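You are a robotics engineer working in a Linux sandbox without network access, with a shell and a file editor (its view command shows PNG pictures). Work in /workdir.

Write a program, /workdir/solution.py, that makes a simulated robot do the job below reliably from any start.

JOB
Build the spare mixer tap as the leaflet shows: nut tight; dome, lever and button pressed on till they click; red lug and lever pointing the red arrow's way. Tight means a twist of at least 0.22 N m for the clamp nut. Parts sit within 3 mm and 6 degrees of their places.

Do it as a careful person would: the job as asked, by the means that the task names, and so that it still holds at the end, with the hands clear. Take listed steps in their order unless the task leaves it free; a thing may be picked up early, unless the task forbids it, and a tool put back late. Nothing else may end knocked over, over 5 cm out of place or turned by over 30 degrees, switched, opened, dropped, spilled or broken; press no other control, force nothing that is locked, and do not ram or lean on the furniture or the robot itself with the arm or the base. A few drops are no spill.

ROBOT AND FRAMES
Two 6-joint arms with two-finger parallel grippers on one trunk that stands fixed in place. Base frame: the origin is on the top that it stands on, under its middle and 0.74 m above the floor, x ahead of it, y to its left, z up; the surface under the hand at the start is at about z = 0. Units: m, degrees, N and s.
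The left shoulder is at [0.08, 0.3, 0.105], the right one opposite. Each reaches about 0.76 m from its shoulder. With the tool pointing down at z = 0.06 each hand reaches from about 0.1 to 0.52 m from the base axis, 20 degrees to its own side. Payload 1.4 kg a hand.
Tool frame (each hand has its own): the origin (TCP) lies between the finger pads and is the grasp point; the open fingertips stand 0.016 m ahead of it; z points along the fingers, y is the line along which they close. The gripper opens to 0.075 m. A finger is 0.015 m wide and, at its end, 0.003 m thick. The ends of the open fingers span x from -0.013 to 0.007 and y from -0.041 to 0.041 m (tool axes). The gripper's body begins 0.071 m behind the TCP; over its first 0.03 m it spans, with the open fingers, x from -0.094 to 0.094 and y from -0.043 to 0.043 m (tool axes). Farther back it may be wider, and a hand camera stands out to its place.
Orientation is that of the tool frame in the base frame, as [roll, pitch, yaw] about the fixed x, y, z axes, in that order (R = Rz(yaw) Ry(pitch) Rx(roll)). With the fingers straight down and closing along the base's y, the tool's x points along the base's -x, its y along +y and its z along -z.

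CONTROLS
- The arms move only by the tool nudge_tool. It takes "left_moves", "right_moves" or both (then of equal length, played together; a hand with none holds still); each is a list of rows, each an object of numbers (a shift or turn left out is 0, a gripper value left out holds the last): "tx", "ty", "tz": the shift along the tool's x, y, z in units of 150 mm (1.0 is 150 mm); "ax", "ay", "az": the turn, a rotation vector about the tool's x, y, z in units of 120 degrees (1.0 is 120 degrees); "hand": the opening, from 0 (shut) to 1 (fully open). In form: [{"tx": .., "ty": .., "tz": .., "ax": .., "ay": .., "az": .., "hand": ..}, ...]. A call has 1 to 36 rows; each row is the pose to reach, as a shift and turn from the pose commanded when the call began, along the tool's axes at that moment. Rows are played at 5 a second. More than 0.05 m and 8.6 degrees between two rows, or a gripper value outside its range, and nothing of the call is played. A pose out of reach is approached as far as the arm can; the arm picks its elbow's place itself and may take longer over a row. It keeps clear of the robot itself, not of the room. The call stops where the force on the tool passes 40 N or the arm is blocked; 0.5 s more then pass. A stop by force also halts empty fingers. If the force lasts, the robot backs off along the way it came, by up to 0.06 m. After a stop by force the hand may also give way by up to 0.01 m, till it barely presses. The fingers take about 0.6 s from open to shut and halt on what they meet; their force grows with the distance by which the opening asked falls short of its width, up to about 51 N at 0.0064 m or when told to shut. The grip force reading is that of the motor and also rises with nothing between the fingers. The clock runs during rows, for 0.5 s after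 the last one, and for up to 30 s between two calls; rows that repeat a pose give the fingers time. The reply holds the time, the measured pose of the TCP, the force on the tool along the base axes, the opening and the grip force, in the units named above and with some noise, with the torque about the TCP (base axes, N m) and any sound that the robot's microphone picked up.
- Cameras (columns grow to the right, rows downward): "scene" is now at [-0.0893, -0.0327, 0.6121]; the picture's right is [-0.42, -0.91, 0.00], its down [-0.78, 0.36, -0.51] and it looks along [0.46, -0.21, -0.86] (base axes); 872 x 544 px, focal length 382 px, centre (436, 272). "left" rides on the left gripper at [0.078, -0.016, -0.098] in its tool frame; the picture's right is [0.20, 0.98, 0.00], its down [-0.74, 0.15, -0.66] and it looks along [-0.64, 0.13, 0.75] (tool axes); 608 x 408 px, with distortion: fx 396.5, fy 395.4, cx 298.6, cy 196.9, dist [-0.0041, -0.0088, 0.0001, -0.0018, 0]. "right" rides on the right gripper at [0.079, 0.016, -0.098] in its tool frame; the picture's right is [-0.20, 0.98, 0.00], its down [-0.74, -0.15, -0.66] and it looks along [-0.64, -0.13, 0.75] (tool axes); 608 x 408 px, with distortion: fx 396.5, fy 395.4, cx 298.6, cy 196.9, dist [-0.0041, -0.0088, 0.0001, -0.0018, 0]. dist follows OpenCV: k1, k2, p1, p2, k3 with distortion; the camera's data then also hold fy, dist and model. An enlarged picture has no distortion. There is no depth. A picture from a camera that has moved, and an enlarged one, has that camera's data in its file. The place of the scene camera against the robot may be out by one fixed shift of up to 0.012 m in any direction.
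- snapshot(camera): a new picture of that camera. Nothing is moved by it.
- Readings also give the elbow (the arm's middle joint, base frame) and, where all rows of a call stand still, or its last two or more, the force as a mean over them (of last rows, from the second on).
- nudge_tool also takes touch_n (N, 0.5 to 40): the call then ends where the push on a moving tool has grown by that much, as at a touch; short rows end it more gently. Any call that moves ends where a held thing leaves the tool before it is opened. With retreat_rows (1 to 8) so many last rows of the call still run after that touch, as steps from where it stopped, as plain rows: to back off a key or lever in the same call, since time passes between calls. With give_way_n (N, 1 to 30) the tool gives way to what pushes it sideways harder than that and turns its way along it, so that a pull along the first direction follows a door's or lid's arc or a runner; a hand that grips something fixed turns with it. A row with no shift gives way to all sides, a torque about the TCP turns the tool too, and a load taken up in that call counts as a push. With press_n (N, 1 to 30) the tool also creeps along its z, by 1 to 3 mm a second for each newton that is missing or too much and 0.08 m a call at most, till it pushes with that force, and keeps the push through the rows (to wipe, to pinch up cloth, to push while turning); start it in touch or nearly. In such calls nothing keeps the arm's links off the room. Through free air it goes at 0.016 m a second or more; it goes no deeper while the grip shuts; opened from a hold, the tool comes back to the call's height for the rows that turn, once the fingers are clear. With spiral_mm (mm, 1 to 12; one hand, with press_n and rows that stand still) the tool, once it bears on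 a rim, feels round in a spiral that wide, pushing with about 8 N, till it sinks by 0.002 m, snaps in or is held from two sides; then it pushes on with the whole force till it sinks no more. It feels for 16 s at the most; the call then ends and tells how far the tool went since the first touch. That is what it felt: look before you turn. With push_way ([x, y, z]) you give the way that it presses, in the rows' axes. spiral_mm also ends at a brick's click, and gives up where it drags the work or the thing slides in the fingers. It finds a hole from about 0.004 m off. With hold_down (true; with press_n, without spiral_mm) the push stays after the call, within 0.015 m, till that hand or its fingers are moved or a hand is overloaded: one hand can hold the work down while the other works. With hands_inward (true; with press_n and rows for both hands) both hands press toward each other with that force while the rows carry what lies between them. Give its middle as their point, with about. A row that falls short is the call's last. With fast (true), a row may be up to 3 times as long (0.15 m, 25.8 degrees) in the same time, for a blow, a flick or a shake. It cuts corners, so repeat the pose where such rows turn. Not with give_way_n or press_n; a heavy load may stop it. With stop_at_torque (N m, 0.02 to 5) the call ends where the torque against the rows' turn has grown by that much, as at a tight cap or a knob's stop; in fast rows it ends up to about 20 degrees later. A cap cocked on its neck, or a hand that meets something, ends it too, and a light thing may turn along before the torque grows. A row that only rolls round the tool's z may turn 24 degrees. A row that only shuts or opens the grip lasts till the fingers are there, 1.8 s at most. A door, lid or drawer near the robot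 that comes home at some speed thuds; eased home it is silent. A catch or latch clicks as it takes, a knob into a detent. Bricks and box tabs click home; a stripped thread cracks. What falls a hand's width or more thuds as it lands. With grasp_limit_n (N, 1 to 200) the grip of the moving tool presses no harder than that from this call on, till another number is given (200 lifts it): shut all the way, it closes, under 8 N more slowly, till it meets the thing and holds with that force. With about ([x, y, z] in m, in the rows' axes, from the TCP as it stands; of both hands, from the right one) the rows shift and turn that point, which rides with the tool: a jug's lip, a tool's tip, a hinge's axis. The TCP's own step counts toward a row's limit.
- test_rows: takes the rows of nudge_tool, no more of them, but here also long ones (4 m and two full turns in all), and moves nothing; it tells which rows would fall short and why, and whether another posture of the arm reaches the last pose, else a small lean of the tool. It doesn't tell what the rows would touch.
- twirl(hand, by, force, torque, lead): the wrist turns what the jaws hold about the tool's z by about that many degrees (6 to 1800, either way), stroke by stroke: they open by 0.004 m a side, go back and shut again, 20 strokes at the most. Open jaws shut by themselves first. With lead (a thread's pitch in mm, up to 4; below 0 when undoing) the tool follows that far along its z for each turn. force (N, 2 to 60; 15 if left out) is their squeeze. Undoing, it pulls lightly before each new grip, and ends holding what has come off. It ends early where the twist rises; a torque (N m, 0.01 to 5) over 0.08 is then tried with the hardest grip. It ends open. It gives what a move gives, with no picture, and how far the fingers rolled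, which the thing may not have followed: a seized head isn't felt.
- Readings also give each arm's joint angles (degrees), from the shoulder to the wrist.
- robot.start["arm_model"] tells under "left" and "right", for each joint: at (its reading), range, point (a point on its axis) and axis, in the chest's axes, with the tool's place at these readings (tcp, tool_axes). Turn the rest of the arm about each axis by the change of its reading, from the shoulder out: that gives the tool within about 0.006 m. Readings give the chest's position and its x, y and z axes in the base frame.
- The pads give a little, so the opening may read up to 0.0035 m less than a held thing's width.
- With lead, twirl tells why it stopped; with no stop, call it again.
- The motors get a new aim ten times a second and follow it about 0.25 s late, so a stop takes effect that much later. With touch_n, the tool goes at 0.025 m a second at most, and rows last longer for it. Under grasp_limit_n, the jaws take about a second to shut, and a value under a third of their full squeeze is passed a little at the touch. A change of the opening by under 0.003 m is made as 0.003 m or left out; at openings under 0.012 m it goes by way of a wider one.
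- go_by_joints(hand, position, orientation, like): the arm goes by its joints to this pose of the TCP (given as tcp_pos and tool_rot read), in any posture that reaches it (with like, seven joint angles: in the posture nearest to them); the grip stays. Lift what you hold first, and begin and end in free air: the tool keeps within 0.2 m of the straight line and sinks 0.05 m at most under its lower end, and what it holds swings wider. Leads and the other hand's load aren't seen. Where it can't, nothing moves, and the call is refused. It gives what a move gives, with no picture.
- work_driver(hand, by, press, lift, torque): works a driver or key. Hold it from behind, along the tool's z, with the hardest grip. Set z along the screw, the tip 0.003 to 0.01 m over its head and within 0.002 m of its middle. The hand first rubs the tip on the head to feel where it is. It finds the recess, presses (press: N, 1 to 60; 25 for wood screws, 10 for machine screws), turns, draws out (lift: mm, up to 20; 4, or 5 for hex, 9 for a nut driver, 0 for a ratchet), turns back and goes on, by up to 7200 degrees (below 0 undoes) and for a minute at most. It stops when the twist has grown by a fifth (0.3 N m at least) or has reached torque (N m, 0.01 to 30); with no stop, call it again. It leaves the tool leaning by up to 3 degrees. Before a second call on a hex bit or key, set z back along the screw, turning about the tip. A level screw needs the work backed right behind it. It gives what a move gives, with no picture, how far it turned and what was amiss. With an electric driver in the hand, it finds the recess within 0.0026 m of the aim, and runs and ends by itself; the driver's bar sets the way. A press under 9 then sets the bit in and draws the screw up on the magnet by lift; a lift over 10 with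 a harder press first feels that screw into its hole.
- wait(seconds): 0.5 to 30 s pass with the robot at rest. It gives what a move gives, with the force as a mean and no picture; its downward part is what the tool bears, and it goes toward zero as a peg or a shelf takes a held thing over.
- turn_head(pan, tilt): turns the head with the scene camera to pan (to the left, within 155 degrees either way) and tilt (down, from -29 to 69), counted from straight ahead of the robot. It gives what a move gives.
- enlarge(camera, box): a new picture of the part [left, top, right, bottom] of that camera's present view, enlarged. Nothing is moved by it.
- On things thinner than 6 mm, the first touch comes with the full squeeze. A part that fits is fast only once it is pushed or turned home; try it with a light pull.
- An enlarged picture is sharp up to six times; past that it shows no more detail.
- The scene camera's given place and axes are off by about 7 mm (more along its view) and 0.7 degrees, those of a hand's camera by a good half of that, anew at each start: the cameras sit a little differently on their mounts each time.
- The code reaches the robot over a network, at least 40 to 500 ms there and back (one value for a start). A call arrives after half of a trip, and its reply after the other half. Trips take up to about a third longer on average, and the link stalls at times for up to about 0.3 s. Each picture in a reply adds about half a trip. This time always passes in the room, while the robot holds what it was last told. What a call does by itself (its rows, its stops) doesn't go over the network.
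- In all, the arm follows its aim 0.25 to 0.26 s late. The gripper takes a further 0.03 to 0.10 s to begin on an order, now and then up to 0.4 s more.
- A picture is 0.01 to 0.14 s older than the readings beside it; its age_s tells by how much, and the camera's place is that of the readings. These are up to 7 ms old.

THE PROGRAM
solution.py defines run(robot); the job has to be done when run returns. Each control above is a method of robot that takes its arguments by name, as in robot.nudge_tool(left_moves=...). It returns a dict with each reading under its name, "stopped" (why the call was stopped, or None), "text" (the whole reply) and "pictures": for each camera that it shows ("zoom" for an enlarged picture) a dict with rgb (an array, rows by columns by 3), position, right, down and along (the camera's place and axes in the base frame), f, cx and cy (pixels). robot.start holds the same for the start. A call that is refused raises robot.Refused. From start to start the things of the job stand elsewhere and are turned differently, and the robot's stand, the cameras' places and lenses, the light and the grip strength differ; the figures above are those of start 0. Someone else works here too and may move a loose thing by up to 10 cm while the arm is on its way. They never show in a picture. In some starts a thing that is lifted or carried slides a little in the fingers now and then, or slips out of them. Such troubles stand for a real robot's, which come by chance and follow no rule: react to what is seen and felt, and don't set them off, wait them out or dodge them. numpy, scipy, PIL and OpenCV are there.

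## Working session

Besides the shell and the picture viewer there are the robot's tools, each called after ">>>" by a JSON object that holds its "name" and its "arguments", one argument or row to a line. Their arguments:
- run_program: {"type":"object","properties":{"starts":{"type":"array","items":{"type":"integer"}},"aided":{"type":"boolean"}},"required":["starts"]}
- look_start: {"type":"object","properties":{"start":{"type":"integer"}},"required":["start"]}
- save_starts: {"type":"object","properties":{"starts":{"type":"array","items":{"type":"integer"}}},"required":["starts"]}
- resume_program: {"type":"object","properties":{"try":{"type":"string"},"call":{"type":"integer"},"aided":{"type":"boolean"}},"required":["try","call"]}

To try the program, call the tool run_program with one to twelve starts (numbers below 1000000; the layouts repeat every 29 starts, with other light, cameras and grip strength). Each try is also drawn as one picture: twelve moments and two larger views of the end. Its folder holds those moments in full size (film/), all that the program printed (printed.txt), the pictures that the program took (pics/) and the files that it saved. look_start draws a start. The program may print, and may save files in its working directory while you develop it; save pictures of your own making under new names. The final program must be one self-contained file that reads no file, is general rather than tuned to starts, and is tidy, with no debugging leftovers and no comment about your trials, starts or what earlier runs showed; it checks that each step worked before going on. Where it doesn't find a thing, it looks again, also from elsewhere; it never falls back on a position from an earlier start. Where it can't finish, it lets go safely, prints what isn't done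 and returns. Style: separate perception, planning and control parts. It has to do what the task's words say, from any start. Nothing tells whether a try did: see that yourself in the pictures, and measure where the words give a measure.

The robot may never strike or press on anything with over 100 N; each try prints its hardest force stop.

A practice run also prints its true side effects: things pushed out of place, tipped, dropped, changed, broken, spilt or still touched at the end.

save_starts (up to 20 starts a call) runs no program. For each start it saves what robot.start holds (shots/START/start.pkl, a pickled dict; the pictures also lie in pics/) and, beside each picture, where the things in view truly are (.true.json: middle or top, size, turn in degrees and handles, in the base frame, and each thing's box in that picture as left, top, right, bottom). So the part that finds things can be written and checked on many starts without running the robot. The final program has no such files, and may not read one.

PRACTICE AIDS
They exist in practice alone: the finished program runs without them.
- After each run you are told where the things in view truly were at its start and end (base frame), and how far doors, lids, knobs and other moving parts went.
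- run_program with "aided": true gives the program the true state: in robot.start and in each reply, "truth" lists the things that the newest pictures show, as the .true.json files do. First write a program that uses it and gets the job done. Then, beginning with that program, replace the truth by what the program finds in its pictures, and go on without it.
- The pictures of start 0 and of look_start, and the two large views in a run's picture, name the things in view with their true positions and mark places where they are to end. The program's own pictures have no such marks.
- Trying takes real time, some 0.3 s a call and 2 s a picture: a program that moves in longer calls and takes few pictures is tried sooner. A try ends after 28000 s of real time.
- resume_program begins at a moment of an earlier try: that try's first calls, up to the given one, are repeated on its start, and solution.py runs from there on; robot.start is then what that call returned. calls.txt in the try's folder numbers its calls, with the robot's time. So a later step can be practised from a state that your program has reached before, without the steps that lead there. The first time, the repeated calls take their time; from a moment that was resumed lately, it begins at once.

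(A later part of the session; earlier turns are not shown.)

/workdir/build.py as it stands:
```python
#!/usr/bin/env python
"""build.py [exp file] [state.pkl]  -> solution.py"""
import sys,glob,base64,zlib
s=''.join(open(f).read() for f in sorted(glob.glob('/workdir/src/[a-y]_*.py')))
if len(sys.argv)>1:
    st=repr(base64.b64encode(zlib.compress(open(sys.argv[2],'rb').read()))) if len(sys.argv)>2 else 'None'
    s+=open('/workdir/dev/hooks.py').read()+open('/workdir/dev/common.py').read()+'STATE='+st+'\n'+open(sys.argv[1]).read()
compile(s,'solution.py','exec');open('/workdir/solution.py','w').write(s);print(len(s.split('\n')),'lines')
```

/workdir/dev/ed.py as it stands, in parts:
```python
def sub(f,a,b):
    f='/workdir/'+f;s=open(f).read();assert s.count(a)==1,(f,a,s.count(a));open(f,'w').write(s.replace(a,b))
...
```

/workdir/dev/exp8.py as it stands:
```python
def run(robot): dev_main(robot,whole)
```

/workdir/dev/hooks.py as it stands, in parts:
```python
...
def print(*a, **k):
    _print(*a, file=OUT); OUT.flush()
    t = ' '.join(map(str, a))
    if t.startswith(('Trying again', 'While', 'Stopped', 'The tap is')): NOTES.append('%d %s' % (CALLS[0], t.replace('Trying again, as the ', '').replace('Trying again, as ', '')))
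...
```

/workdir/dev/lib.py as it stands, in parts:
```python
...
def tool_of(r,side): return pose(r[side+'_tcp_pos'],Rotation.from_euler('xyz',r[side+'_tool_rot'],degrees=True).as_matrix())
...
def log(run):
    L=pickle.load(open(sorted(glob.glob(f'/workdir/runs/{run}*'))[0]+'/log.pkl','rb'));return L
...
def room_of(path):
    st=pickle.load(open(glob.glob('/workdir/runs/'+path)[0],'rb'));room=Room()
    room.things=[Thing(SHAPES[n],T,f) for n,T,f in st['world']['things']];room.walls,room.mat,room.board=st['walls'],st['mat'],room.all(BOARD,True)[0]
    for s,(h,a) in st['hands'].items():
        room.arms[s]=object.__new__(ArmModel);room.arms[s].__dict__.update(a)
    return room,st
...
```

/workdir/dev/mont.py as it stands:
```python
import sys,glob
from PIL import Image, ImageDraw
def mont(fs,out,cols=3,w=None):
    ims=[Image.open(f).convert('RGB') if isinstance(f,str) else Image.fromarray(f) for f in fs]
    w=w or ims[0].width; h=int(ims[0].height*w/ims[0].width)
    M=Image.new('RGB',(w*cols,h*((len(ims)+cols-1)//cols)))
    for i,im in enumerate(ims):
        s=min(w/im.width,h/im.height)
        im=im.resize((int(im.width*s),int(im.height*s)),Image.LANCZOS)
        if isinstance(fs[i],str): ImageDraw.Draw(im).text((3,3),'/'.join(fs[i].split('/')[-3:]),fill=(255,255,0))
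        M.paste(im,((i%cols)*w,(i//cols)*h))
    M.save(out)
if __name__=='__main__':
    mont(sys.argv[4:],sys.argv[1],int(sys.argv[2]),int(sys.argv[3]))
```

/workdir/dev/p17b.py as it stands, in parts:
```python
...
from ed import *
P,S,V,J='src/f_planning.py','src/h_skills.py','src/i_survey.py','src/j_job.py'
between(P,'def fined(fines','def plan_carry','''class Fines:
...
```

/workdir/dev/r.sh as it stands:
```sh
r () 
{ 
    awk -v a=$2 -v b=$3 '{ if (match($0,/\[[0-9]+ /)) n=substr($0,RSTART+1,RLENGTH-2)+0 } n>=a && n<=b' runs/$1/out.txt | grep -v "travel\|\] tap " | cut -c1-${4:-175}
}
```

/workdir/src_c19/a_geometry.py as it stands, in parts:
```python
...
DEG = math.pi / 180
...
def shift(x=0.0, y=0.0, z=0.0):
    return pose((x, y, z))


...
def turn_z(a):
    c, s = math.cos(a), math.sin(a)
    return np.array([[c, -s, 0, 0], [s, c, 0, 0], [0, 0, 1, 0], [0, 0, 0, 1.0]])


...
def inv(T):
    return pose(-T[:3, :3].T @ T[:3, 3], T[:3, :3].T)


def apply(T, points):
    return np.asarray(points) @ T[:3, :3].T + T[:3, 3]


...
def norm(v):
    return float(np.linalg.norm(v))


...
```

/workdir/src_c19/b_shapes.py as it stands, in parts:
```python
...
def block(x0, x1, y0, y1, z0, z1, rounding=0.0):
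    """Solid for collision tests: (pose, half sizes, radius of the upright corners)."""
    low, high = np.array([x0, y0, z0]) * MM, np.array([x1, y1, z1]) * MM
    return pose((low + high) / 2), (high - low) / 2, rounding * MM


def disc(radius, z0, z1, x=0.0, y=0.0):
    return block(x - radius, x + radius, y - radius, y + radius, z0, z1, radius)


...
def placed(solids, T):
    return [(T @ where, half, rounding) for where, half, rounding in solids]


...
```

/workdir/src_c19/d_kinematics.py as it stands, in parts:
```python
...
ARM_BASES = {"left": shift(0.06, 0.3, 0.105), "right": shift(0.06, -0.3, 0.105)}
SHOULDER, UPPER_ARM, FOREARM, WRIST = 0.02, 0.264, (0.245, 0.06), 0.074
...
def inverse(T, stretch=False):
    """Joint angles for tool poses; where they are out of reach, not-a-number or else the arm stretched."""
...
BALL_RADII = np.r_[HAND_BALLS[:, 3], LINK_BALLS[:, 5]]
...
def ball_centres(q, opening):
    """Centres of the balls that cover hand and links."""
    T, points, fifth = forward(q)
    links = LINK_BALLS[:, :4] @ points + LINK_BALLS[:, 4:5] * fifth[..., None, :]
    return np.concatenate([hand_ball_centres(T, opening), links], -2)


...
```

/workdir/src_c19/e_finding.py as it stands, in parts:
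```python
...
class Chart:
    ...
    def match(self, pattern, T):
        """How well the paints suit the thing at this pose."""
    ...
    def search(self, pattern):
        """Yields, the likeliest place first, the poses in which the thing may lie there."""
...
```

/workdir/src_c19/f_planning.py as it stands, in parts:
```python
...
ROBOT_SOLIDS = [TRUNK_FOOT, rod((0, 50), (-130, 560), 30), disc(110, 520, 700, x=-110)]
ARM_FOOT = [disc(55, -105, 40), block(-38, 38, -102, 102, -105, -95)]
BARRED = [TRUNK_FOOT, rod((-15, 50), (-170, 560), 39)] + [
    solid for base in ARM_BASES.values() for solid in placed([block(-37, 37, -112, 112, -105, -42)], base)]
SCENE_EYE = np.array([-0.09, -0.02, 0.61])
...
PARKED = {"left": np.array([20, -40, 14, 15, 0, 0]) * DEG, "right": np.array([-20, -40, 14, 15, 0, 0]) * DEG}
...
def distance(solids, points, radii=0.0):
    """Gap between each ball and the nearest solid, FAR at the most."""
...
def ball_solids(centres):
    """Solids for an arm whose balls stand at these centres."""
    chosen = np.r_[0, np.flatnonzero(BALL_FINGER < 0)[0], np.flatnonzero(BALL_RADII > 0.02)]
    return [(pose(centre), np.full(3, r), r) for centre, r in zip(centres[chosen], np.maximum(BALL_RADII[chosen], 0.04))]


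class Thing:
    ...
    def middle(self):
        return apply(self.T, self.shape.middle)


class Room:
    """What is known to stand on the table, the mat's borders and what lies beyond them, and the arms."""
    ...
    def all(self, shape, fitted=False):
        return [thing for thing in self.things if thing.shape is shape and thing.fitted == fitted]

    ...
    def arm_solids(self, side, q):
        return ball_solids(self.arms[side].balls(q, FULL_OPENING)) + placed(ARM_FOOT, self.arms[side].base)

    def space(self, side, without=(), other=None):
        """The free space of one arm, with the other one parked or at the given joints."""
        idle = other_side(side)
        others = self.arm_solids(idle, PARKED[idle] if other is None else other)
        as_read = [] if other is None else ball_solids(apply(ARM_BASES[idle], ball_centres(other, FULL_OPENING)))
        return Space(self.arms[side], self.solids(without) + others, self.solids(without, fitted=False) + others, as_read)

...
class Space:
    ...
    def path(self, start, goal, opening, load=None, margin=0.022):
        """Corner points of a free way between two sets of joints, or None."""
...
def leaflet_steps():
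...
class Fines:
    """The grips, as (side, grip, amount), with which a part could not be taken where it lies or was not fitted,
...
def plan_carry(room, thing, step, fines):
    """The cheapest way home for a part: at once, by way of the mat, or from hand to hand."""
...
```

```bash
cd /workdir; . dev/r.sh; r 049_start153 212 224 200; echo; r 049_start159 112 124; echo; r 049_start142 186 240 | cut -c1-150; echo; r 049_start145 148 164
```

```text
   [212 350s] fingers miss [-0.5  -1.4   2.1  -0.04  0.43 -0.29] F [ 0.1  0.2 -0.1] M [-0.01 -0.01 -0.01] op 41.9 0.0
[215 356s] ontap spout 0.88 228 [ 0.05 -0.01 64.73 -0.18  1.55 -2.34]
== [216 356s] bearing ring [ 171.22 -235.67    0.09] left 0.7  None
[219 364s] front bearing ring 0.93 375 [ 168.3  -235.42    5.65] -0 1 [-2.91  0.25  5.56 -0.53  0.27  0.  ]
  [220 366.1] None left hand out of reach, approached as far as the arm can: row 4 (row 4: the arm would meet the other arm; short by 0.003 m and 0.0 degrees)
Trying again, as the left arm was stopped: out of reach.
  [222 368.1] None the right upper arm leant on something, up to 14 N
   [222 368s] fingers miss [ 4.9  -0.85  0.98 -0.33 -0.51  0.5 ] F [0.  0.2 1.4] M [0.01 0.01 0.03] op 74.5 0.1

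[113 200s] front bearing ring 0.95 383 [470.59  71.75   3.83] -0 0 [-1.75 -1.65  3.73 -0.27 -0.11 -0.  ]
   [116 205s] settled miss [-0.58 -0.39 -1.94  0.23  0.26  0.02] F [-1.1  0.9 -0.7] M [0.07 0.   0.03] op 63.7 0.0
   [117 206s] settled miss [-0.37 -0.48 -0.75  0.14  0.09  0.01] F [ 1.1 -0.2 -0.1] M [0.05 0.01 0.  ] op 63.7 0.0
   [118 211s] fingers miss [-1.56 -1.56 -2.86 -0.02  0.18 -0.15] F [ 1.2 -0.1 -0.2] M [-0.02  0.01 -0.01] op 0.0 43.1
   [120 214s] fingers miss [ 0.   -0.79 -0.22 -0.09 -0.18 -0.  ] F [-0.1 -0.2 -0.2] M [ 0.01 -0.01  0.  ] op 63.4 0.1
Trying again, as the fingers did not close on the part.

[186 289s]   tapfit 0.87 347 [-0.43  0.04  0.37 -0.03  0.12  0.04]
[186 289s] held 0.86 262 [ 3.47  3.94 -2.96 -0.64  2.33  0.81]
[186 289s]   tapfit 0.88 353 [-0.45  0.01  0.4  -0.03  0.11  0.03]
   [189 293s] settled miss [-0.37  0.43  5.31  0.74 -0.16  0.13] F [ 1.1  2.3 -1.5] M [ 0.02  0.02 -0.02] op 26.2 49.9
[189 293s] witness [-93.6  -21.87   5.14  83.94  27.42 -58.9 ]
[193 303s]   tapfit 0.15 62 [-0.09 -0.2  -0.01  0.01 -0.01 -0.04]
[193 303s] held 0.58 173 [-0.44  0.18  1.81  0.36 -0.06 -0.11]
[193 303s]   tapfit 0.16 63 [-0.11 -0.19 -0.01 -0.   -0.01 -0.04]
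[195 303s]   tapfit 0.19 79 [-0.47 -0.22  0.32 -0.   -0.05 -0.05]
[195 303s] held 0.57 171 [-0.59  0.16  1.67  0.43 -0.06 -0.03]
[195 303s]   tapfit 0.19 78 [-0.16 -0.22 -0.02  0.02 -0.04 -0.08]
Trying again, as the spout and the tap do not show together.
[203 322s] front board 0.97 375 [255.8   76.    -0.14] -177 0 [ 0.05  0.03 -0.14  0.02 -0.01  0.01]
== survey [204 322s] lack [] 345 38
[207 331s]   tapfit 0.88 373 [-0.49 -0.04  0.6  -0.04  0.12  0.08]
[207 331s] held 0.91 271 [-1.78  0.28 -0.69  0.21 -0.39 -0.11]
[207 331s]   tapfit 0.87 370 [-0.49 -0.05  0.62 -0.04  0.12  0.08]
   [210 335s] settled miss [-1.06 -1.61 -0.21 -0.1  -0.11  0.07] F [ 0.2  1.1 -1.8] M [ 0.06 -0.01  0.  ] op 26.2 49.8
[210 335s] witness None
[211 335s]   tapfit 0.88 363 [-0.33  0.01  0.3  -0.02  0.13  0.05]
[211 335s] held 0.89 274 [-0.17  0.82  0.63 -0.06 -0.09 -0.11]
   [214 339s] settled miss [-0.38 -0.7   1.09 -0.22  0.12 -0.11] F [-0.8 -1.3 -4. ] M [ 0.03  0.04 -0.02] op 26.2 49.8
[215 339s]   tapfit 0.89 364 [-0.31  0.02  0.22 -0.02  0.12  0.06]
[215 339s] held 0.88 271 [-0.88  0.72  0.4  -0.11  0.06 -0.08]
   [218 343s] settled miss [ 0.45  0.32 -2.29 -0.12  0.07 -0.13] F [ 0.1  0.8 -2.6] M [0.02 0.02 0.05] op 26.2 50.6
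[219 343s]   tapfit 0.88 372 [-0.54  0.    0.62 -0.07  0.11  0.05]
[219 343s] held 0.89 279 [ 0.14  0.04 -0.25 -0.06 -0.15 -0.03]
   [220 345s] lower to 130.6 lag -0.2 miss [-0.23 -0.57  0.13  0.12  0.25 -0.06] F [ 1.   1.3 -2.8] M [ 0.04  0.   -0.03] op 26.2 50.4
   [222 347s] settled miss [ 0.44 -1.72  1.76 -0.17 -0.18  0.04] F [ 0.3  2.  -2.5] M [ 0.06  0.03 -0.04] op 26.2 49.9
   [223 348s] lower to 119.6 lag -2.7 miss [-0.53 -0.52 -3.35 -0.69  0.45 -0.05] F [-0.1  1.5 -1.9] M [ 0.   -0.01  0.01] op 26.2 50.2
   [224 350s] lower to 109.6 lag -0.7 miss [-0.47 -0.36 -0.47  0.08  0.13  0.08] F [ 0.9  4.1 -0.5] M [-0.03  0.    0.  ] op 26.2 50.1
   [225 352s] lower to 99.6 lag -1.8 miss [-1.05  0.27 -1.77 -0.14  0.24  0.18] F [ 0.6  1.9 -2. ] M [0.01 0.03 0.01] op 26.2 50.0
   [226 354s] lower to 88.6 lag -1.3 miss [-0.47  0.21 -1.52 -0.22  0.17  0.19] F [ 0.4  1.1 -2.5] M [0.02 0.03 0.  ] op 26.2 50.3
   [227 355s] lower to 77.6 lag -1.1 miss [-0.38  0.04 -1.06 -0.1   0.17  0.22] F [ 0.4  0.9 -3.8] M [0.02 0.03 0.01] op 26.2 49.8
   [228 357s] lower to 69.6 lag -0.8 miss [-0.14 -0.07 -0.79 -0.06  0.12  0.26] F [ 0.7  1.3 -2.3] M [ 0.03  0.05 -0.01] op 26.2 49.7
   [229 358s] lower to 64.6 lag 3.4 miss [-0.52 -0.25  3.89  0.33 -0.05  0.23] F [-0.1  1.3 -1.1] M [-0.09 -0.04  0.03] op 26.2 50.2
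   [230 360s] bear [2.5] at 64.6 lag 3.2 miss [-0.2  -0.64 -0.07  0.06  0.12  0.19] F [-0.1 -1.7 -2.8] M [-0.01 -0.04 -0.03] op 26.2 49.8
   [233 369s] feel False off [-0.79 -0.33  1.59  0.31  2.21  0.71] miss [-4.54 -0.7  -1.18 -0.15  0.78  0.72] F [-2.3 -2.3 -2.2] M [ 0.24 -0.25 -0.23]
   [234 370s] bear [2.5] at 64.6 lag 0.3 miss [-2.73  0.37 -0.29  0.31  0.62  0.56] F [ 1.1  1.6 -0.9] M [-0.07 -0.05  0.05] op 26.2 50.4
   BIAS spout felt [-6.24  0.46  0.31  0.31  0.62  0.56]
   [236 373s] fingers miss [-0.69 -0.64 -1.03  0.04 -0.06 -0.06] F [0.1 0.7 0. ] M [ 0.   -0.02 -0.02] op 42.3 0.1
[239 380s] ontap spout 0.85 238 [  0.19   0.23  65.14   0.33   1.01 -59.59]
== spout yaw 0.0
[240 380s] ontap spout 0.81 229 [ -0.03   0.19  64.66   0.39   0.93 -59.56]
== swivel [240 380s] -59.5593854814924 to 0.0

[148 251s]   tapfit 0.80 205 [ 0.12 -0.09  0.68  0.13  0.06 -0.06]
[148 251s] held 0.90 360 [ 0.01 -0.01 -0.01 -0.04  0.01 -0.11]
   [149 252s] lower to 130.7 lag 2.9 miss [ 0.58  0.24  2.94 -0.14  0.02  0.18] F [0.3 0.4 0.6] M [0.   0.01 0.05] op 48.0 14.4
   [151 255s] settled miss [ 0.5  -0.24 -0.79  0.15 -0.19 -0.35] F [-0.5 -0.3  0.3] M [0.01 0.01 0.  ] op 48.0 14.6
   [152 256s] lower to 119.7 lag 0.7 miss [ 0.23 -0.85  0.72  0.07 -0.01 -0.35] F [-0.2  0.4  0.6] M [-0.02  0.02 -0.01] op 48.0 14.5
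   [153 258s] lower to 100.7 lag 4.7 miss [-0.41 -0.95  4.69  0.32 -0.11 -0.38] F [-2.7 -1.   1.4] M [ 0.01 -0.01 -0.04] op 48.0 13.6
   [154 259s] bear [2.5] at 100.7 lag 4.7 miss [-1.19  0.31  0.    0.11 -0.1  -0.15] F [1.1 0.  2. ] M [0.03 0.   0.03] op 48.0 14.5
   [157 268s] feel False off [-1.05 -0.41 47.83  0.16  0.71  0.08] miss [-4.61 -0.47 -0.86  0.16  0.71  0.08] F [-1.6 -2.1  1.7] M [ 0.06 -0.05 -0.05] op 48.0 13.8
   [158 270s] lower to 62.7 lag 1.3 miss [-1.17  0.59  1.32  0.24  0.3   0.25] F [0.4 0.6 0.3] M [0.02 0.   0.03] op 48.0 14.6
   [159 271s] lower to 57.0 lag 2.2 miss [-1.15  0.49  2.19  0.33  0.12  0.15] F [-0.8  0.3  1.1] M [-0.02  0.01  0.  ] op 47.8 14.3
   [160 273s] bear [2.5] at 57.0 lag 0.6 miss [-1.54 -0.12 -1.54 -0.1   0.59  0.18] F [ 0.1 -0.2  1.3] M [-0.01 -0.04  0.  ] op 47.8 13.7
   BIAS bearing ring felt [-1.72 -0.14  0.95 -0.1   0.59  0.18]
   [162 274s] fingers miss [ 0.   0.2  0.3 -0.  -0.   0. ] F [-0.2 -0.1 -0.4] M [-0.01 -0.02  0.  ] op 63.8 0.0
```

```bash
cd /workdir; grep -l "leant" runs/0[34]*/out.txt | head -30; grep -h "leant" runs/0[34][0-9]_*/out.txt | cut -c1-140 | head -30; sed -n 1,187p src/d_kinematics.py | sed -n 20,110p
```

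```text
runs/039_start124/out.txt
runs/049_start153/out.txt
  [237 359.2] None the right upper arm leant on something, up to 10 N
  [222 368.1] None the right upper arm leant on something, up to 14 N
    i, j = (axis + 1) % 3, (axis + 2) % 3
    R[..., axis, axis] = 1
    R[..., i, i] = R[..., j, j] = np.cos(angles)
    R[..., j, i] = np.sin(angles)
    R[..., i, j] = -R[..., j, i]
    return R


def forward(q):
    """Tool pose, the points of shoulder, elbow, forearm end and wrist, and the axis of the fifth joint."""
    swing, upper, fore, pitch = q[..., 0], q[..., 1], q[..., 1:3].sum(-1), q[..., 1:4].sum(-1)
    out = np.cumsum([SHOULDER + 0 * upper, UPPER_ARM * np.sin(upper),
                     FOREARM[0] * np.cos(fore) + FOREARM[1] * np.sin(fore), WRIST * np.cos(pitch)], axis=0)
    high = np.cumsum([0 * upper, UPPER_ARM * np.cos(upper),
                      FOREARM[1] * np.cos(fore) - FOREARM[0] * np.sin(fore), -WRIST * np.sin(pitch)], axis=0)
    points = np.moveaxis(np.stack([out * np.cos(swing), out * np.sin(swing), high], -1), 0, -2)
    link = turns(2, swing) @ turns(1, pitch)
    T = np.zeros(q.shape[:-1] + (4, 4))
    T[..., :3, :3] = link @ turns(2, q[..., 4]) @ turns(0, q[..., 5]) @ TOOL_AXES
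    T[..., :3, 3] = points[..., 3, :] + T[..., :3, :3] @ TOOL_OFFSET
    T[..., 3, 3] = 1
    return T, points, link[..., 2]


def inverse(T, stretch=False):
    """Joint angles for tool poses; where they are out of reach, not-a-number or else the arm stretched."""
    R = T[..., :3, :3]
    wrist = T[..., :3, 3] - R @ TOOL_OFFSET
    swing = np.arctan2(wrist[..., 1], wrist[..., 0])
    M = turns(2, -swing) @ R @ TOOL_AXES.T
    pitch = np.arctan2(-M[..., 2, 0], M[..., 0, 0])
    out = np.hypot(wrist[..., 0], wrist[..., 1]) - SHOULDER - WRIST * np.cos(pitch)
    high = wrist[..., 2] + WRIST * np.sin(pitch)
    fore = math.hypot(*FOREARM)
    cosine = (out ** 2 + high ** 2 - UPPER_ARM ** 2 - fore ** 2) / (2 * UPPER_ARM * fore)
    bend = np.arccos(np.where(np.abs(cosine) <= 1, cosine, 1.0 if stretch else np.nan))
    upper = np.arctan2(out, high) - np.arctan2(fore * np.sin(bend), UPPER_ARM + fore * np.cos(bend))
    elbow = STRAIGHT_ELBOW + bend
    return np.stack([swing, upper, elbow, pitch - upper - elbow, np.arcsin(np.clip(M[..., 1, 0], -1, 1)),
                     np.arctan2(-M[..., 1, 2], M[..., 1, 1])], -1)


def joint_margin(q):
    """Least distance of any joint from its end, or of the wrist from where the first joint would lose its say."""
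    upper, fore, pitch = q[..., 1], q[..., 1:3].sum(-1), q[..., 1:4].sum(-1)
    out = SHOULDER + UPPER_ARM * np.sin(upper) + FOREARM[0] * np.cos(fore) + FOREARM[1] * np.sin(fore) \
        + WRIST * np.cos(pitch)
    return np.nan_to_num(np.minimum(np.minimum(q - JOINT_LOW, JOINT_HIGH - q).min(-1), (out - 0.05) / 0.25), nan=-9.0)


def jacobian(q, point):
    """For each joint, the shift of a point that rides on the tool and the tool's turn (6 x 6)."""
    T, points, fifth = forward(q)
    level = np.stack([-np.sin(q[..., 0]), np.cos(q[..., 0]), 0 * q[..., 0]], -1)
    axes = np.stack([UP + 0 * level, level, level, level, fifth, T[..., :3, 2]], -2)
    levers = point[..., None, :] - np.concatenate([0 * points[..., :1, :], points, points[..., 3:, :]], -2)
    return np.concatenate([np.cross(axes, levers), axes], -1)


def strain(q, wrench):
    """How far the soft joints have to be asked beyond q for a force and a torque at the tool's origin."""
    return jacobian(q, forward(q)[0][..., :3, 3]) @ wrench / JOINT_STIFFNESS


def tool_axes(heading, lean):
    """Tool pose with the fingers down, leaning forward toward the heading."""
    return turn_z(heading) @ turn_y(-lean) @ np.diag([-1.0, 1, -1, 1])


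def hand_balls():
    """Balls (x, y, z, radius in metres) that cover the hand, and which finger (-1, 0, 1) moves each."""
    finger = [(5, 1.3, 15, 1.4), (-4, 1.3, 15, 1.4), (5, 1.6, 9, 1.7), (-9, 1.6, 9, 1.7), (4.5, 2.2, 2, 2.3),
              (-16, 2.2, 2, 2.3), (3.5, 3, -7, 3.1), (-22, 3, -7, 3.1), (2.5, 4.2, -17, 4.3), (-14, 4.2, -17, 4.3),
              (-29, 4.2, -17, 4.3), (0.5, 7.2, -29, 6), (-20, 7, -29, 6), (-39, 7, -29, 6), (-1, 10.5, -42, 8),
              (-28, 10, -42, 8), (-54, 9, -45, 7), (-72, 9, -50, 7), (-3, 13, -59, 10), (-30, 13, -59, 10),
              (-60, 13, -59, 10), (-89, 10, -55, 8)]
    body = [(x, y, -78, 12) for x in (-2, -23, -44, -65, -86) for y in (-34, 0, 34)]
    body += [(-44, 0, -105, 32), (-84, 0, -98, 20), (-44, 0, -140, 32), (5, 0, -121, 10), (30, 0, -119, 13),
             (55, 0, -117, 16), (87, 14, -111, 23), (87, -14, -111, 23)]
    balls = np.array(finger + [(x, -y, z, r) for x, y, z, r in finger] + body) * MM
    return balls, np.repeat([1, -1, 0], [len(finger), len(finger), len(body)])


HAND_BALLS, BALL_FINGER = hand_balls()
CAMERA_BALLS = np.flatnonzero(HAND_BALLS[:, 0] > 0.08)
# Balls on the links: shares of shoulder, elbow, forearm end and wrist, offset along the fifth joint, radius.
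LINK_BALLS = np.array([(0.75, 0.25, 0, 0, 0, 0.045), (0.5, 0.5, 0, 0, 0, 0.045), (0.25, 0.75, 0, 0, 0, 0.045),
                       (0, 1, 0, 0, 0, 0.06), (0, 0.75, 0.25, 0, 0, 0.065), (0, 0.5, 0.5, 0, 0, 0.055),
                       (0, 0.25, 0.75, 0, 0, 0.045), (0, 0, 1, 0, 0, 0.045), (0, 0, 0, 1, 0, 0.04),
                       (0, 0, 0, 1, 0.06, 0.042)])
BALL_RADII = np.r_[HAND_BALLS[:, 3], LINK_BALLS[:, 5]]
```

```bash
cd /workdir; grep -n "" runs/049_start153/calls.txt | sed -n '216,224p' | cut -c1-220; cd dev; cat > t23.py <<'E'
from lib import *
L=log('049_start153')
for e in L:
    if 217<=e['n']<=223:
        print(e['n'],e['name'],[k for k in e.keys()][:12] if e['n']==217 else '')
        r=e.get('reply') or e.get('r') or e
        for s in ('left','right'):
            if s+'_joint angles' in r: print('   ',s,r[s+'_joint angles'],r[s+'_tcp_pos'],r[s+'_tool_rot'],r[s+'_force'])
        if 'text' in r: print('   ',[l for l in r['text'].split('\n') if 'lean' in l or 'reach' in l or 'touch' in l])
E
python t23.py; sed -n 70,110p lib.py
```

```text
216:216 357.2 s snapshot
217:217 360.9 s nudge_tool
218:218 364.2 s nudge_tool
219:219 364.4 s enlarge
220:220 366.1 s nudge_tool
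221:221 367.0 s nudge_tool
222:222 368.1 s nudge_tool
223:223 370.0 s nudge_tool
224:224 373.3 s nudge_tool
217 nudge_tool ['n', 'name', 'args', 'r']
    left [37.9, 7.1, 0.0, 81.8, 31.9, 91.8, 5.4] [0.4393, 0.0056, 0.2708] [-172.7, 58.9, 152.6] [1.8, -1.6, 1.0]
    right [-19.7, -40.2, 0.0, 103.9, 15.2, 90.6, -0.2] [0.3292, -0.3986, 0.4721] [-0.5, 78.9, -20.8] [0.1, 0.0, 0.0]
    []
218 nudge_tool 
    left [79.6, 40.6, 0.0, 65.9, 44.1, 93.2, 9.6] [0.1565, -0.2152, 0.0627] [-177.8, 29.5, 111.4] [0.3, 1.1, 0.1]
    right [-19.7, -40.2, 0.0, 103.8, 15.2, 90.6, -0.2] [0.3291, -0.3986, 0.4723] [-0.5, 78.9, -20.8] [-0.4, 1.0, 0.2]
    []
219 enlarge 
    []
220 nudge_tool 
    left [79.3, 46.2, 0.0, 62.4, 41.7, 92.8, 9.7] [0.1617, -0.2335, 0.0361] [-177.3, 29.7, 111.9] [-0.4, 1.7, 0.0]
    right [-19.7, -40.2, 0.0, 103.8, 15.2, 90.6, -0.2] [0.3291, -0.3986, 0.4723] [-0.5, 78.8, -20.8] [0.2, -0.5, 0.2]
    ['left hand out of reach, approached as far as the arm can: row 4 (row 4: the arm would meet the other arm; short by 0.003 m and 0.0 degrees)']
221 nudge_tool 
    left [79.3, 46.2, 0.0, 62.4, 41.7, 92.8, 9.7] [0.1618, -0.2335, 0.0362] [-177.3, 29.7, 111.9] [0.0, 0.5, 0.9]
    right [-19.7, -40.2, 0.0, 103.8, 15.2, 90.6, -0.2] [0.3291, -0.3986, 0.4724] [-0.5, 78.8, -20.8] [-0.2, 0.5, -0.7]
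    []
222 nudge_tool 
    left [79.0, 46.2, 0.0, 62.3, 41.3, 93.3, 9.6] [0.1666, -0.2344, 0.037] [-177.7, 30.2, 112.2] [0.0, 0.2, 1.4]
    right [-19.7, -40.2, 0.0, 103.8, 15.2, 90.6, -0.2] [0.329, -0.3987, 0.4724] [-0.5, 78.8, -20.8] [0.5, 0.0, -0.3]
    ['the right upper arm leant on something, up to 14 N']
223 nudge_tool 
    left [79.4, 40.0, 0.0, 66.0, 44.2, 93.5, 9.7] [0.1583, -0.2138, 0.0665] [-177.9, 29.8, 111.8] [0.3, 2.1, 0.3]
    right [-19.8, -40.2, 0.0, 103.8, 15.2, 90.6, -0.2] [0.3292, -0.3988, 0.4727] [-0.5, 78.8, -20.8] [0.2, 0.5, 0.0]
    []
        cv2.line(o,(0,int((y1-g)*px)),(im.shape[1],int((y1-g)*px)),(255,0,0) if g==0 else (0,255,255),1)
    im=cv2.addWeighted(im,.7,o,.3,0)
    for g in range(int(np.ceil(x0/grid/2))*grid*2,int(x1),grid*2): cv2.putText(im,str(g),(int((g-x0)*px)+1,12),0,.4,(255,255,0),1)
    for g in range(int(np.ceil(y0/grid/2))*grid*2,int(y1),grid*2): cv2.putText(im,str(g),(1,int((y1-g)*px)-1),0,.4,(255,255,0),1)
    return im
TRUE_SHAPES={'mixer tap body':BOARD,'deck gasket':GASKET,'deck plate':PLATE,'swivel spout':SPOUT,'bearing ring':RING,'tap cartridge':CARTRIDGE,'clamp nut':NUT,'dome cover':DOME,'steel lever':LEVER,'lever button':BUTTON,'spout stand':STAND,'leaflet':LEAFLET,'plate rest':REST}
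def thing_of(t):
    sh=TRUE_SHAPES[t['name']];yaw=t['yaw']*DEG
    if sh in(STAND,): R=turn_z(yaw)
    elif sh is REST: R=turn_z(yaw)
    elif sh is LEAFLET: R=turn_z(yaw+90*DEG)
    else: R=turn_z(yaw-90*DEG)
    mid=sh.middle
    if sh is SPOUT:
        mid=np.array([.0855,0,.063]);R=R@(turn_y(t['tilt']*DEG) if t['tilt']<60 else turn_x(90*DEG))
    T=pose(t['centre'])@R@pose(-mid)
    if sh is not SPOUT and t['tilt']<3: T[2,3]=t['foot_top_z'][0]
    return Thing(sh,T)
def layout(st):
    out=[]
    for c in('scene','left','right'):
        for t in json.load(open(f'/workdir/shots/{st}/pics/000_{c}.true.json'))['things']:
            if t['name'] in TRUE_SHAPES and abs(t['centre'][1])<.8 and not any(o['name']==t['name'] and o['centre']==t['centre'] for o in out): out.append(t)
    return [thing_of(t) for t in out]
U6=np.r_[[1e3]*3,[1/DEG]*3]
SHAPES={s.name:s for s in TRUE_SHAPES.values()}
def log(run):
    L=pickle.load(open(sorted(glob.glob(f'/workdir/runs/{run}*'))[0]+'/log.pkl','rb'));return L
def view_of(e):
    p=dict(e['pic']);p['rgb']=cv2.imdecode(p['rgb'],1);v=View(p)
    if 'C' in e:v.T=e['C']
    return v
def track(L,side,start):
    """per nudge: commanded joints of all rows, measured joints after"""
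    aim=tool_of(start,side);out=[];B=inv(ARM_BASES[side])
    for e in L:
        rows=e['args'].get(side+'_moves')
        if e['name']!='nudge_tool' or not rows:continue
        P=[aim@twist(np.array([r[k] for k in ROW_KEYS])*ROW_UNITS) for r in rows]
        m=tool_of(e['r'],side);out.append((e['n'],inverse(B@np.array([aim]+P),True),inverse(B@m,True),e))
        aim=m if e['r']['stopped'] else P[-1]
```

```bash
cd /workdir/dev; sed -n 1,18p ../src/d_kinematics.py; cat > t23.py <<'E'
from lib import *
for run,n in (('049_start153',222),('039_start124',237)):
    L=log(run)
    e=[e for e in L if e['n']==n][0]; r=e['r']
    import pickle,glob
    for side in ('left','right'):
        q=inverse(inv(ARM_BASES[side])@tool_of(r,side),True); print(side,q/DEG,r[side+'_opening'])
    ql=inverse(inv(ARM_BASES['left'])@tool_of(r,'left'),True);qr=inverse(inv(ARM_BASES['right'])@tool_of(r,'right'),True)
    c=apply(ARM_BASES['left'],ball_centres(ql,r['left_opening']))
    F=ARM_BASES['right']@turn_z(qr[0])
    loc=apply(inv(F),c)
    sol=ball_solids(apply(ARM_BASES['right'],ball_centres(qr,0.075)))+placed(ARM_FOOT,ARM_BASES['right'])
    g=distance(sol,c,BALL_RADII)
    for k in np.argsort(g)[:6]: print(k,(g[k]*1e3).round(1),(loc[k]*1e3).round(0),BALL_RADII[k])
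E
python t23.py; . ./r.sh; cd ..; r 039_start124 228 240
```

```text
# ======================================================================================
# KINEMATICS of one arm in the frame of its own base; all functions take stacks of inputs
# ======================================================================================

ARM_BASES = {"left": shift(0.06, 0.3, 0.105), "right": shift(0.06, -0.3, 0.105)}
SHOULDER, UPPER_ARM, FOREARM, WRIST = 0.02, 0.264, (0.245, 0.06), 0.074
TOOL_OFFSET = np.array([0.044, 0.0, 0.1663])
TOOL_AXES = np.array([[0, 0, 1.0], [0, 1, 0], [-1, 0, 0]])
JOINT_LOW = np.array([-140, -80, -66, -88, -88, -118]) * DEG
JOINT_HIGH = np.array([140, 110, 66, 88, 88, 118]) * DEG
STRAIGHT_ELBOW = math.atan2(FOREARM[1], FOREARM[0]) - math.pi / 2
JOINT_STIFFNESS = np.array([80, 80, 80, 10, 10, 10.0])


def turns(axis, angles):
    """Stack of rotation matrices about the x (0), y (1) or z (2) axis."""
left [-78.9574  46.1704 -27.619   41.3345   3.3184  -9.6438] 0.0745
right [-19.8994 -40.2774  13.9372  15.1404  -0.3834  -0.1749] 0.0419
42 10.6 [57. 50. 15.] 0.01
41 14.7 [39. 69. -0.] 0.01
37 17.1 [ 46.  66. -16.] 0.008
38 17.1 [60. 51. -0.] 0.007
39 18.8 [69. 41. 13.] 0.007
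35 19.5 [ 58.  56. -22.] 0.006
left [-78.9502  46.807  -27.872   41.1721   3.5817 -10.3507] 0.0744
right [-19.8691 -40.0639  13.5935  15.1702  -0.4284  -0.0257] 0.0418
42 11.2 [58. 49. 11.] 0.01
41 14.3 [41. 68. -4.] 0.01
37 16.9 [ 47.  65. -20.] 0.008
38 17.8 [62. 50. -4.] 0.007
35 19.9 [ 60.  54. -26.] 0.006
39 19.9 [71. 40.  9.] 0.007
[229 348s] ontap spout 0.90 233 [ 0.08 -0.02 64.89  0.2   1.62 -2.29]
== [230 348s] bearing ring [ 175.08 -244.87   -0.03] left 0.6  None
[233 355s] front bearing ring 0.95 402 [ 172.41 -244.34    5.01] -0 0 [-2.68  0.52  5.05 -0.49  0.03  0.  ]
  [235 357.4] None left hand out of reach, approached as far as the arm can: row 1 (row 1: the arm would meet the other arm; short by 0.004 m and 0.0 degrees)
Trying again, as the left arm was stopped: out of reach.
  [237 359.2] None the right upper arm leant on something, up to 10 N
   [237 359s] fingers miss [ 2.68 -0.61  0.96 -0.3  -0.31  0.2 ] F [1.  1.  0.9] M [-0.14  0.13  0.01] op 74.4 0.2
```

```bash
cd /workdir/dev; sed -n 110,150p lib.py; ls ../shots | tr '\n' ' '; grep -l "plan_carry" *.py
```

```text
        aim=m if e['r']['stopped'] else P[-1]
    return out
def scatter(sets,out,cols=3,size=420):
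    ims=[]
    for title,x,y,xr,yr in sets:
        im=np.full((size*2//3,size,3),255,np.uint8);H,W=im.shape[:2]
        fx=lambda v:int((v-xr[0])/(xr[1]-xr[0])*W);fy=lambda v:int(H-(v-yr[0])/(yr[1]-yr[0])*H)
        for g in np.linspace(*xr,9):cv2.line(im,(fx(g),0),(fx(g),H),(225,225,225));cv2.putText(im,'%.2g'%g,(fx(g),H-3),0,.35,(0,0,0))
        for g in np.linspace(*yr,9):cv2.line(im,(0,fy(g)),(W,fy(g)),(225,225,225));cv2.putText(im,'%.2g'%g,(2,fy(g)),0,.35,(0,0,0))
        for a,b in zip(x,y):cv2.circle(im,(fx(np.clip(a,*xr)),fy(np.clip(b,*yr))),2,(200,0,0),-1)
        cv2.putText(im,title,(40,15),0,.5,(0,0,200));ims.append(im)
    mont(ims,out,cols,size)
def jr(r,side):
    a=np.array(r[side+'_joint angles']);s=-1 if side=='left' else 1
    return np.array([s*a[0],a[1],a[3]-90,a[4],s*(90-a[5]),s*a[6]])*DEG
def items_from(run,name,ns,mesh,reach=.012,tilt=.006,yaw=.03):
    L=log(run);out=[]
    for n in ns:
        e=L[[x['n'] for x in L].index(n)];v=view_of(e);W=e['world'];fing=(fingers_at(e['opening']),inv(e['mount']))
        ld=W['loads'].get(e['side'])
        if ld and W['things'][ld[0]][0]==name:T=e['C']@inv(e['mount'])@ld[1];tl=.08
        else:T=min([t[1] for t in W['things'] if t[0]==name],key=lambda T:norm(T[:3,3]-apply(e['C']@inv(e['mount']),[0,0,.05])));tl=tilt
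        T,f=locate(v,mesh,T,[reach/2]*3+[tl,tl,yaw],[fing],reach)
        out.append(dict(view=v,T=inv(v.T)@T,blockers=[fing],T0=T,n=n,e=e))
    return out
def room_of(path):
    st=pickle.load(open(glob.glob('/workdir/runs/'+path)[0],'rb'));room=Room()
    room.things=[Thing(SHAPES[n],T,f) for n,T,f in st['world']['things']];room.walls,room.mat,room.board=st['walls'],st['mat'],room.all(BOARD,True)[0]
    for s,(h,a) in st['hands'].items():
        room.arms[s]=object.__new__(ArmModel);room.arms[s].__dict__.update(a)
    return room,st
def start_of(n): return pickle.load(open(f'/workdir/shots/{n}/start.pkl','rb'))
0 1 10 11 12 13 14 15 16 17 18 19 2 20 21 22 23 24 25 26 27 28 3 4 5 6 7 8 9 exp1.py
exp12.py
exp14.py
exp15.py
exp6.py
ho1.py
hooks.py
p17b.py
pathb.py
plan1.py
t17.py
t20.py
```

```bash
cd /workdir/dev; cat > t24.py <<'E'
from lib import *
import re
seen={}
for d in sorted(glob.glob('/workdir/runs/0[34][0-9]_start*'),reverse=True):
    b=os.path.basename(d)
    if b[:3] not in ('037','038','039','043','049'): continue
    fs=sorted(glob.glob(d+'/state_*.pkl'),key=lambda f:int(re.search(r'state_(\d+)',f).group(1)))
    lay=int(b.split('start')[1])%29
    if fs and lay not in seen: seen[lay]=fs[0]
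steps=leaflet_steps()
old=Room.arm_solids
def new(self,side,q):
    return old(self,side,q)+[(self.arms[side].base@turn_z(q[0])@shift(x=SHOULDER),np.full(3,R),R)]
R=0.055
for lay,f in sorted(seen.items()):
    room,st=room_of(f[len('/workdir/runs/'):])
    out=[]
    for step in steps[2:3]+steps[3:4]+steps[5:]:
        for th in room.all(step.shape):
            d=min(norm(th.middle()[:2]-b[:2,3]) for b in ARM_BASES.values())
            if d>0.19: continue
            c=[]
            for fn in (old,new):
                Room.arm_solids=fn
                p=plan_carry(room,th,step,Fines()); c.append('%s%.1f%s'%(p.side[0],p.cost,'H' if p.handed else 'R' if p.spot is not None else ''))
            out.append('%s(%d) %s>%s'%(step.shape.name[-4:],d*1e3,*c))
    print(lay,' | '.join(out),flush=True)
E
time python t24.py
```

```text
0 ring(107) r6.8>r6.8 | tton(133) r0.8>r0.8
1 dome(152) l0.2>l0.2
2 ring(182) l1.1>l1.1 | ever(166) l4.0>l4.0
3 ever(134) r3.5R>r3.5R
4 idge(169) l0.5>l0.5
5  nut(184) l0.9>l0.9
6 ring(121) r1.8>r1.8
7 ring(141) l1.3>l1.3 | idge(186) l0.5>l0.5
8 ring(128) l1.1>r2.0 | idge(164) r2.5R>r2.5R
9 ring(164) r1.2>r1.2
10 ring(122) r2.6>r2.6 | idge(143) r2.8R>r2.8R |  nut(179) l0.1>l0.1
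11 ever(175) r0.8>r0.8
12 ring(110) r2.0>r2.0 | dome(152) r0.3>r0.3
13 idge(159) l2.6R>l2.7R |  nut(189) l0.1>l0.1
14 ring(180) l1.1>l1.1 | ever(170) l2.5R>l2.5R
15 ring(185) l1.0>l1.0 | tton(155) l0.4>l0.4
16 
17 idge(150) r2.3R>r2.3R | tton(127) l2.6>l2.6
18 tton(143) r3.0>r3.0
19 idge(183) r1.6>r1.6 |  nut(121) r1.9>r1.9 | dome(127) l0.3>l0.3 | tton(162) r0.6>r0.6
20 ring(140) r2.1>r2.1 | idge(160) r2.6R>r2.6R
21 ever(181) r3.2>r3.2
22  nut(82) r12.3>r12.3 | tton(134) l0.4>l0.4
23 dome(187) l0.1>l0.1 | ever(120) r2.6R>r2.6R
24 idge(162) l0.5>l0.5 | ever(164) l1.0>l1.0 | tton(166) l0.4>l0.4
25 ring(110) r2.3>r2.3 | dome(154) r0.3>r0.3
26 ring(154) l1.1>l1.1 | dome(186) r0.2>r0.2 | ever(126) r6.2R>r6.2R
27 ring(167) l1.2>l1.2 | ever(146) l0.4>l1.5
28 ring(188) r1.2>r1.2
real	0m16.353s
user	0m16.108s
sys	0m0.372s
```

```bash
cd /workdir; python - <<'E'
import sys; sys.path.insert(0,'dev')
from ed import *
sub('src/f_planning.py','''        others = self.arm_solids(idle, PARKED[idle] if other is None else other)
''','''        q = PARKED[idle] if other is None else other
        others = self.arm_solids(idle, q) + placed([SHOULDER_MOTOR], self.arms[idle].base @ turn_z(q[0]))
''')
sub('src/f_planning.py','''ARM_FOOT = [disc(55, -105, 40), block(-38, 38, -102, 102, -105, -95)]
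''','''ARM_FOOT = [disc(55, -105, 40), block(-38, 38, -102, 102, -105, -95)]
SHOULDER_MOTOR = disc(55, -55, 55, x=20)
''')
E
python - <<'E'
import glob,re,numpy as np,collections
D=collections.defaultdict(list)
for f in sorted(glob.glob('/workdir/runs/04[39]_*/out.txt')+glob.glob('/workdir/runs/03[789]_*/out.txt')):
    L=open(f).read().split('\n');plan=None
    for i,l in enumerate(L):
        m=re.match(r'== \[\d+ \d+s\] ([a-z ]+) \[',l)
        if m: plan=m.group(1);continue
        m=re.match(r'\[\d+ \d+s\] front ([a-z ]+) ([\d.]+) \d+ \[([^\]]+)\]',l)
        if m and plan==m.group(1):
            p=np.array(m.group(3).split(),float)
            nxt=[x for x in L[i+1:i+12] if 'fingers miss' in x]
            if p[2]<20 and nxt:
                op=float(re.search(r'op ([\d.]+)',nxt[0]).group(1)); mz=float(re.search(r'miss \[([^\]]+)\]',nxt[0]).group(1).split()[2])
                D[plan].append((p[2],op,mz))
            plan=None
for k,v in D.items():
    v=np.array(v);print(k,len(v),'z',np.percentile(v[:,0],[0,10,50,90,100]).round(1),'failed z',v[v[:,1]<3,0], 'missz',np.percentile(v[:,2],[0,10,50,90,100]).round(1))
E
grep -n "^RING" -A4 src/b_shapes.py
```

```text
gasket 66 z [ 0.8 13.  14.8 15.7 16.8] failed z [] missz [-2.9 -2.2 -1.   0.3  1.3]
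deck plate 63 z [-0.5 13.7 16.1 16.9 18.2] failed z [] missz [-2.1 -1.4 -0.6  0.1  2. ]
bearing ring 121 z [ 1.3  2.2  3.6  5.8 11. ] failed z [3.83] missz [-2.9 -2.2 -1.   0.5  1.8]
spout 57 z [ 8.7 11.1 14.5 16.2 18.1] failed z [] missz [-3.7 -1.3  0.1  1.4  3.4]
cartridge 123 z [-0.9 -0.5  1.6  3.9  6.4] failed z [] missz [-3.7 -2.5 -1.2  0.1  7.8]
clamp nut 56 z [1.8 2.2 3.4 5.1 8.2] failed z [] missz [-3.2 -2.  -0.9  0.   0.7]
dome 58 z [1.1 1.9 3.3 5.3 6.4] failed z [] missz [-3.6 -1.9 -0.7  0.5  2.4]
lever 77 z [-1.1 -0.2  1.2  3.3  4.9] failed z [] missz [-1.8 -1.3 -0.4  0.6  1.1]
button 59 z [0.2 0.6 2.2 3.7 4.5] failed z [] missz [-2.3 -1.2 -0.4  0.4  1.2]
142:RING = Shape("bearing ring",
143-             lathe([(19, 7.2), (19, 0.9), (19.8, 0), (23.5, 0), (24, 0.6), (24, 7.5), (23.5, 8), (19.8, 8), (19, 7.2)],
144-                   drawn=(0, 5, 6, 7), caps=False, crease=60 * DEG),
145-             [disc(24, 0, 8)], balance=(0, 0, 4))
146-SPOUT = Shape("spout",
```

```bash
cd /workdir; python build.py dev/exp8.py
```

```text
3408 lines
```

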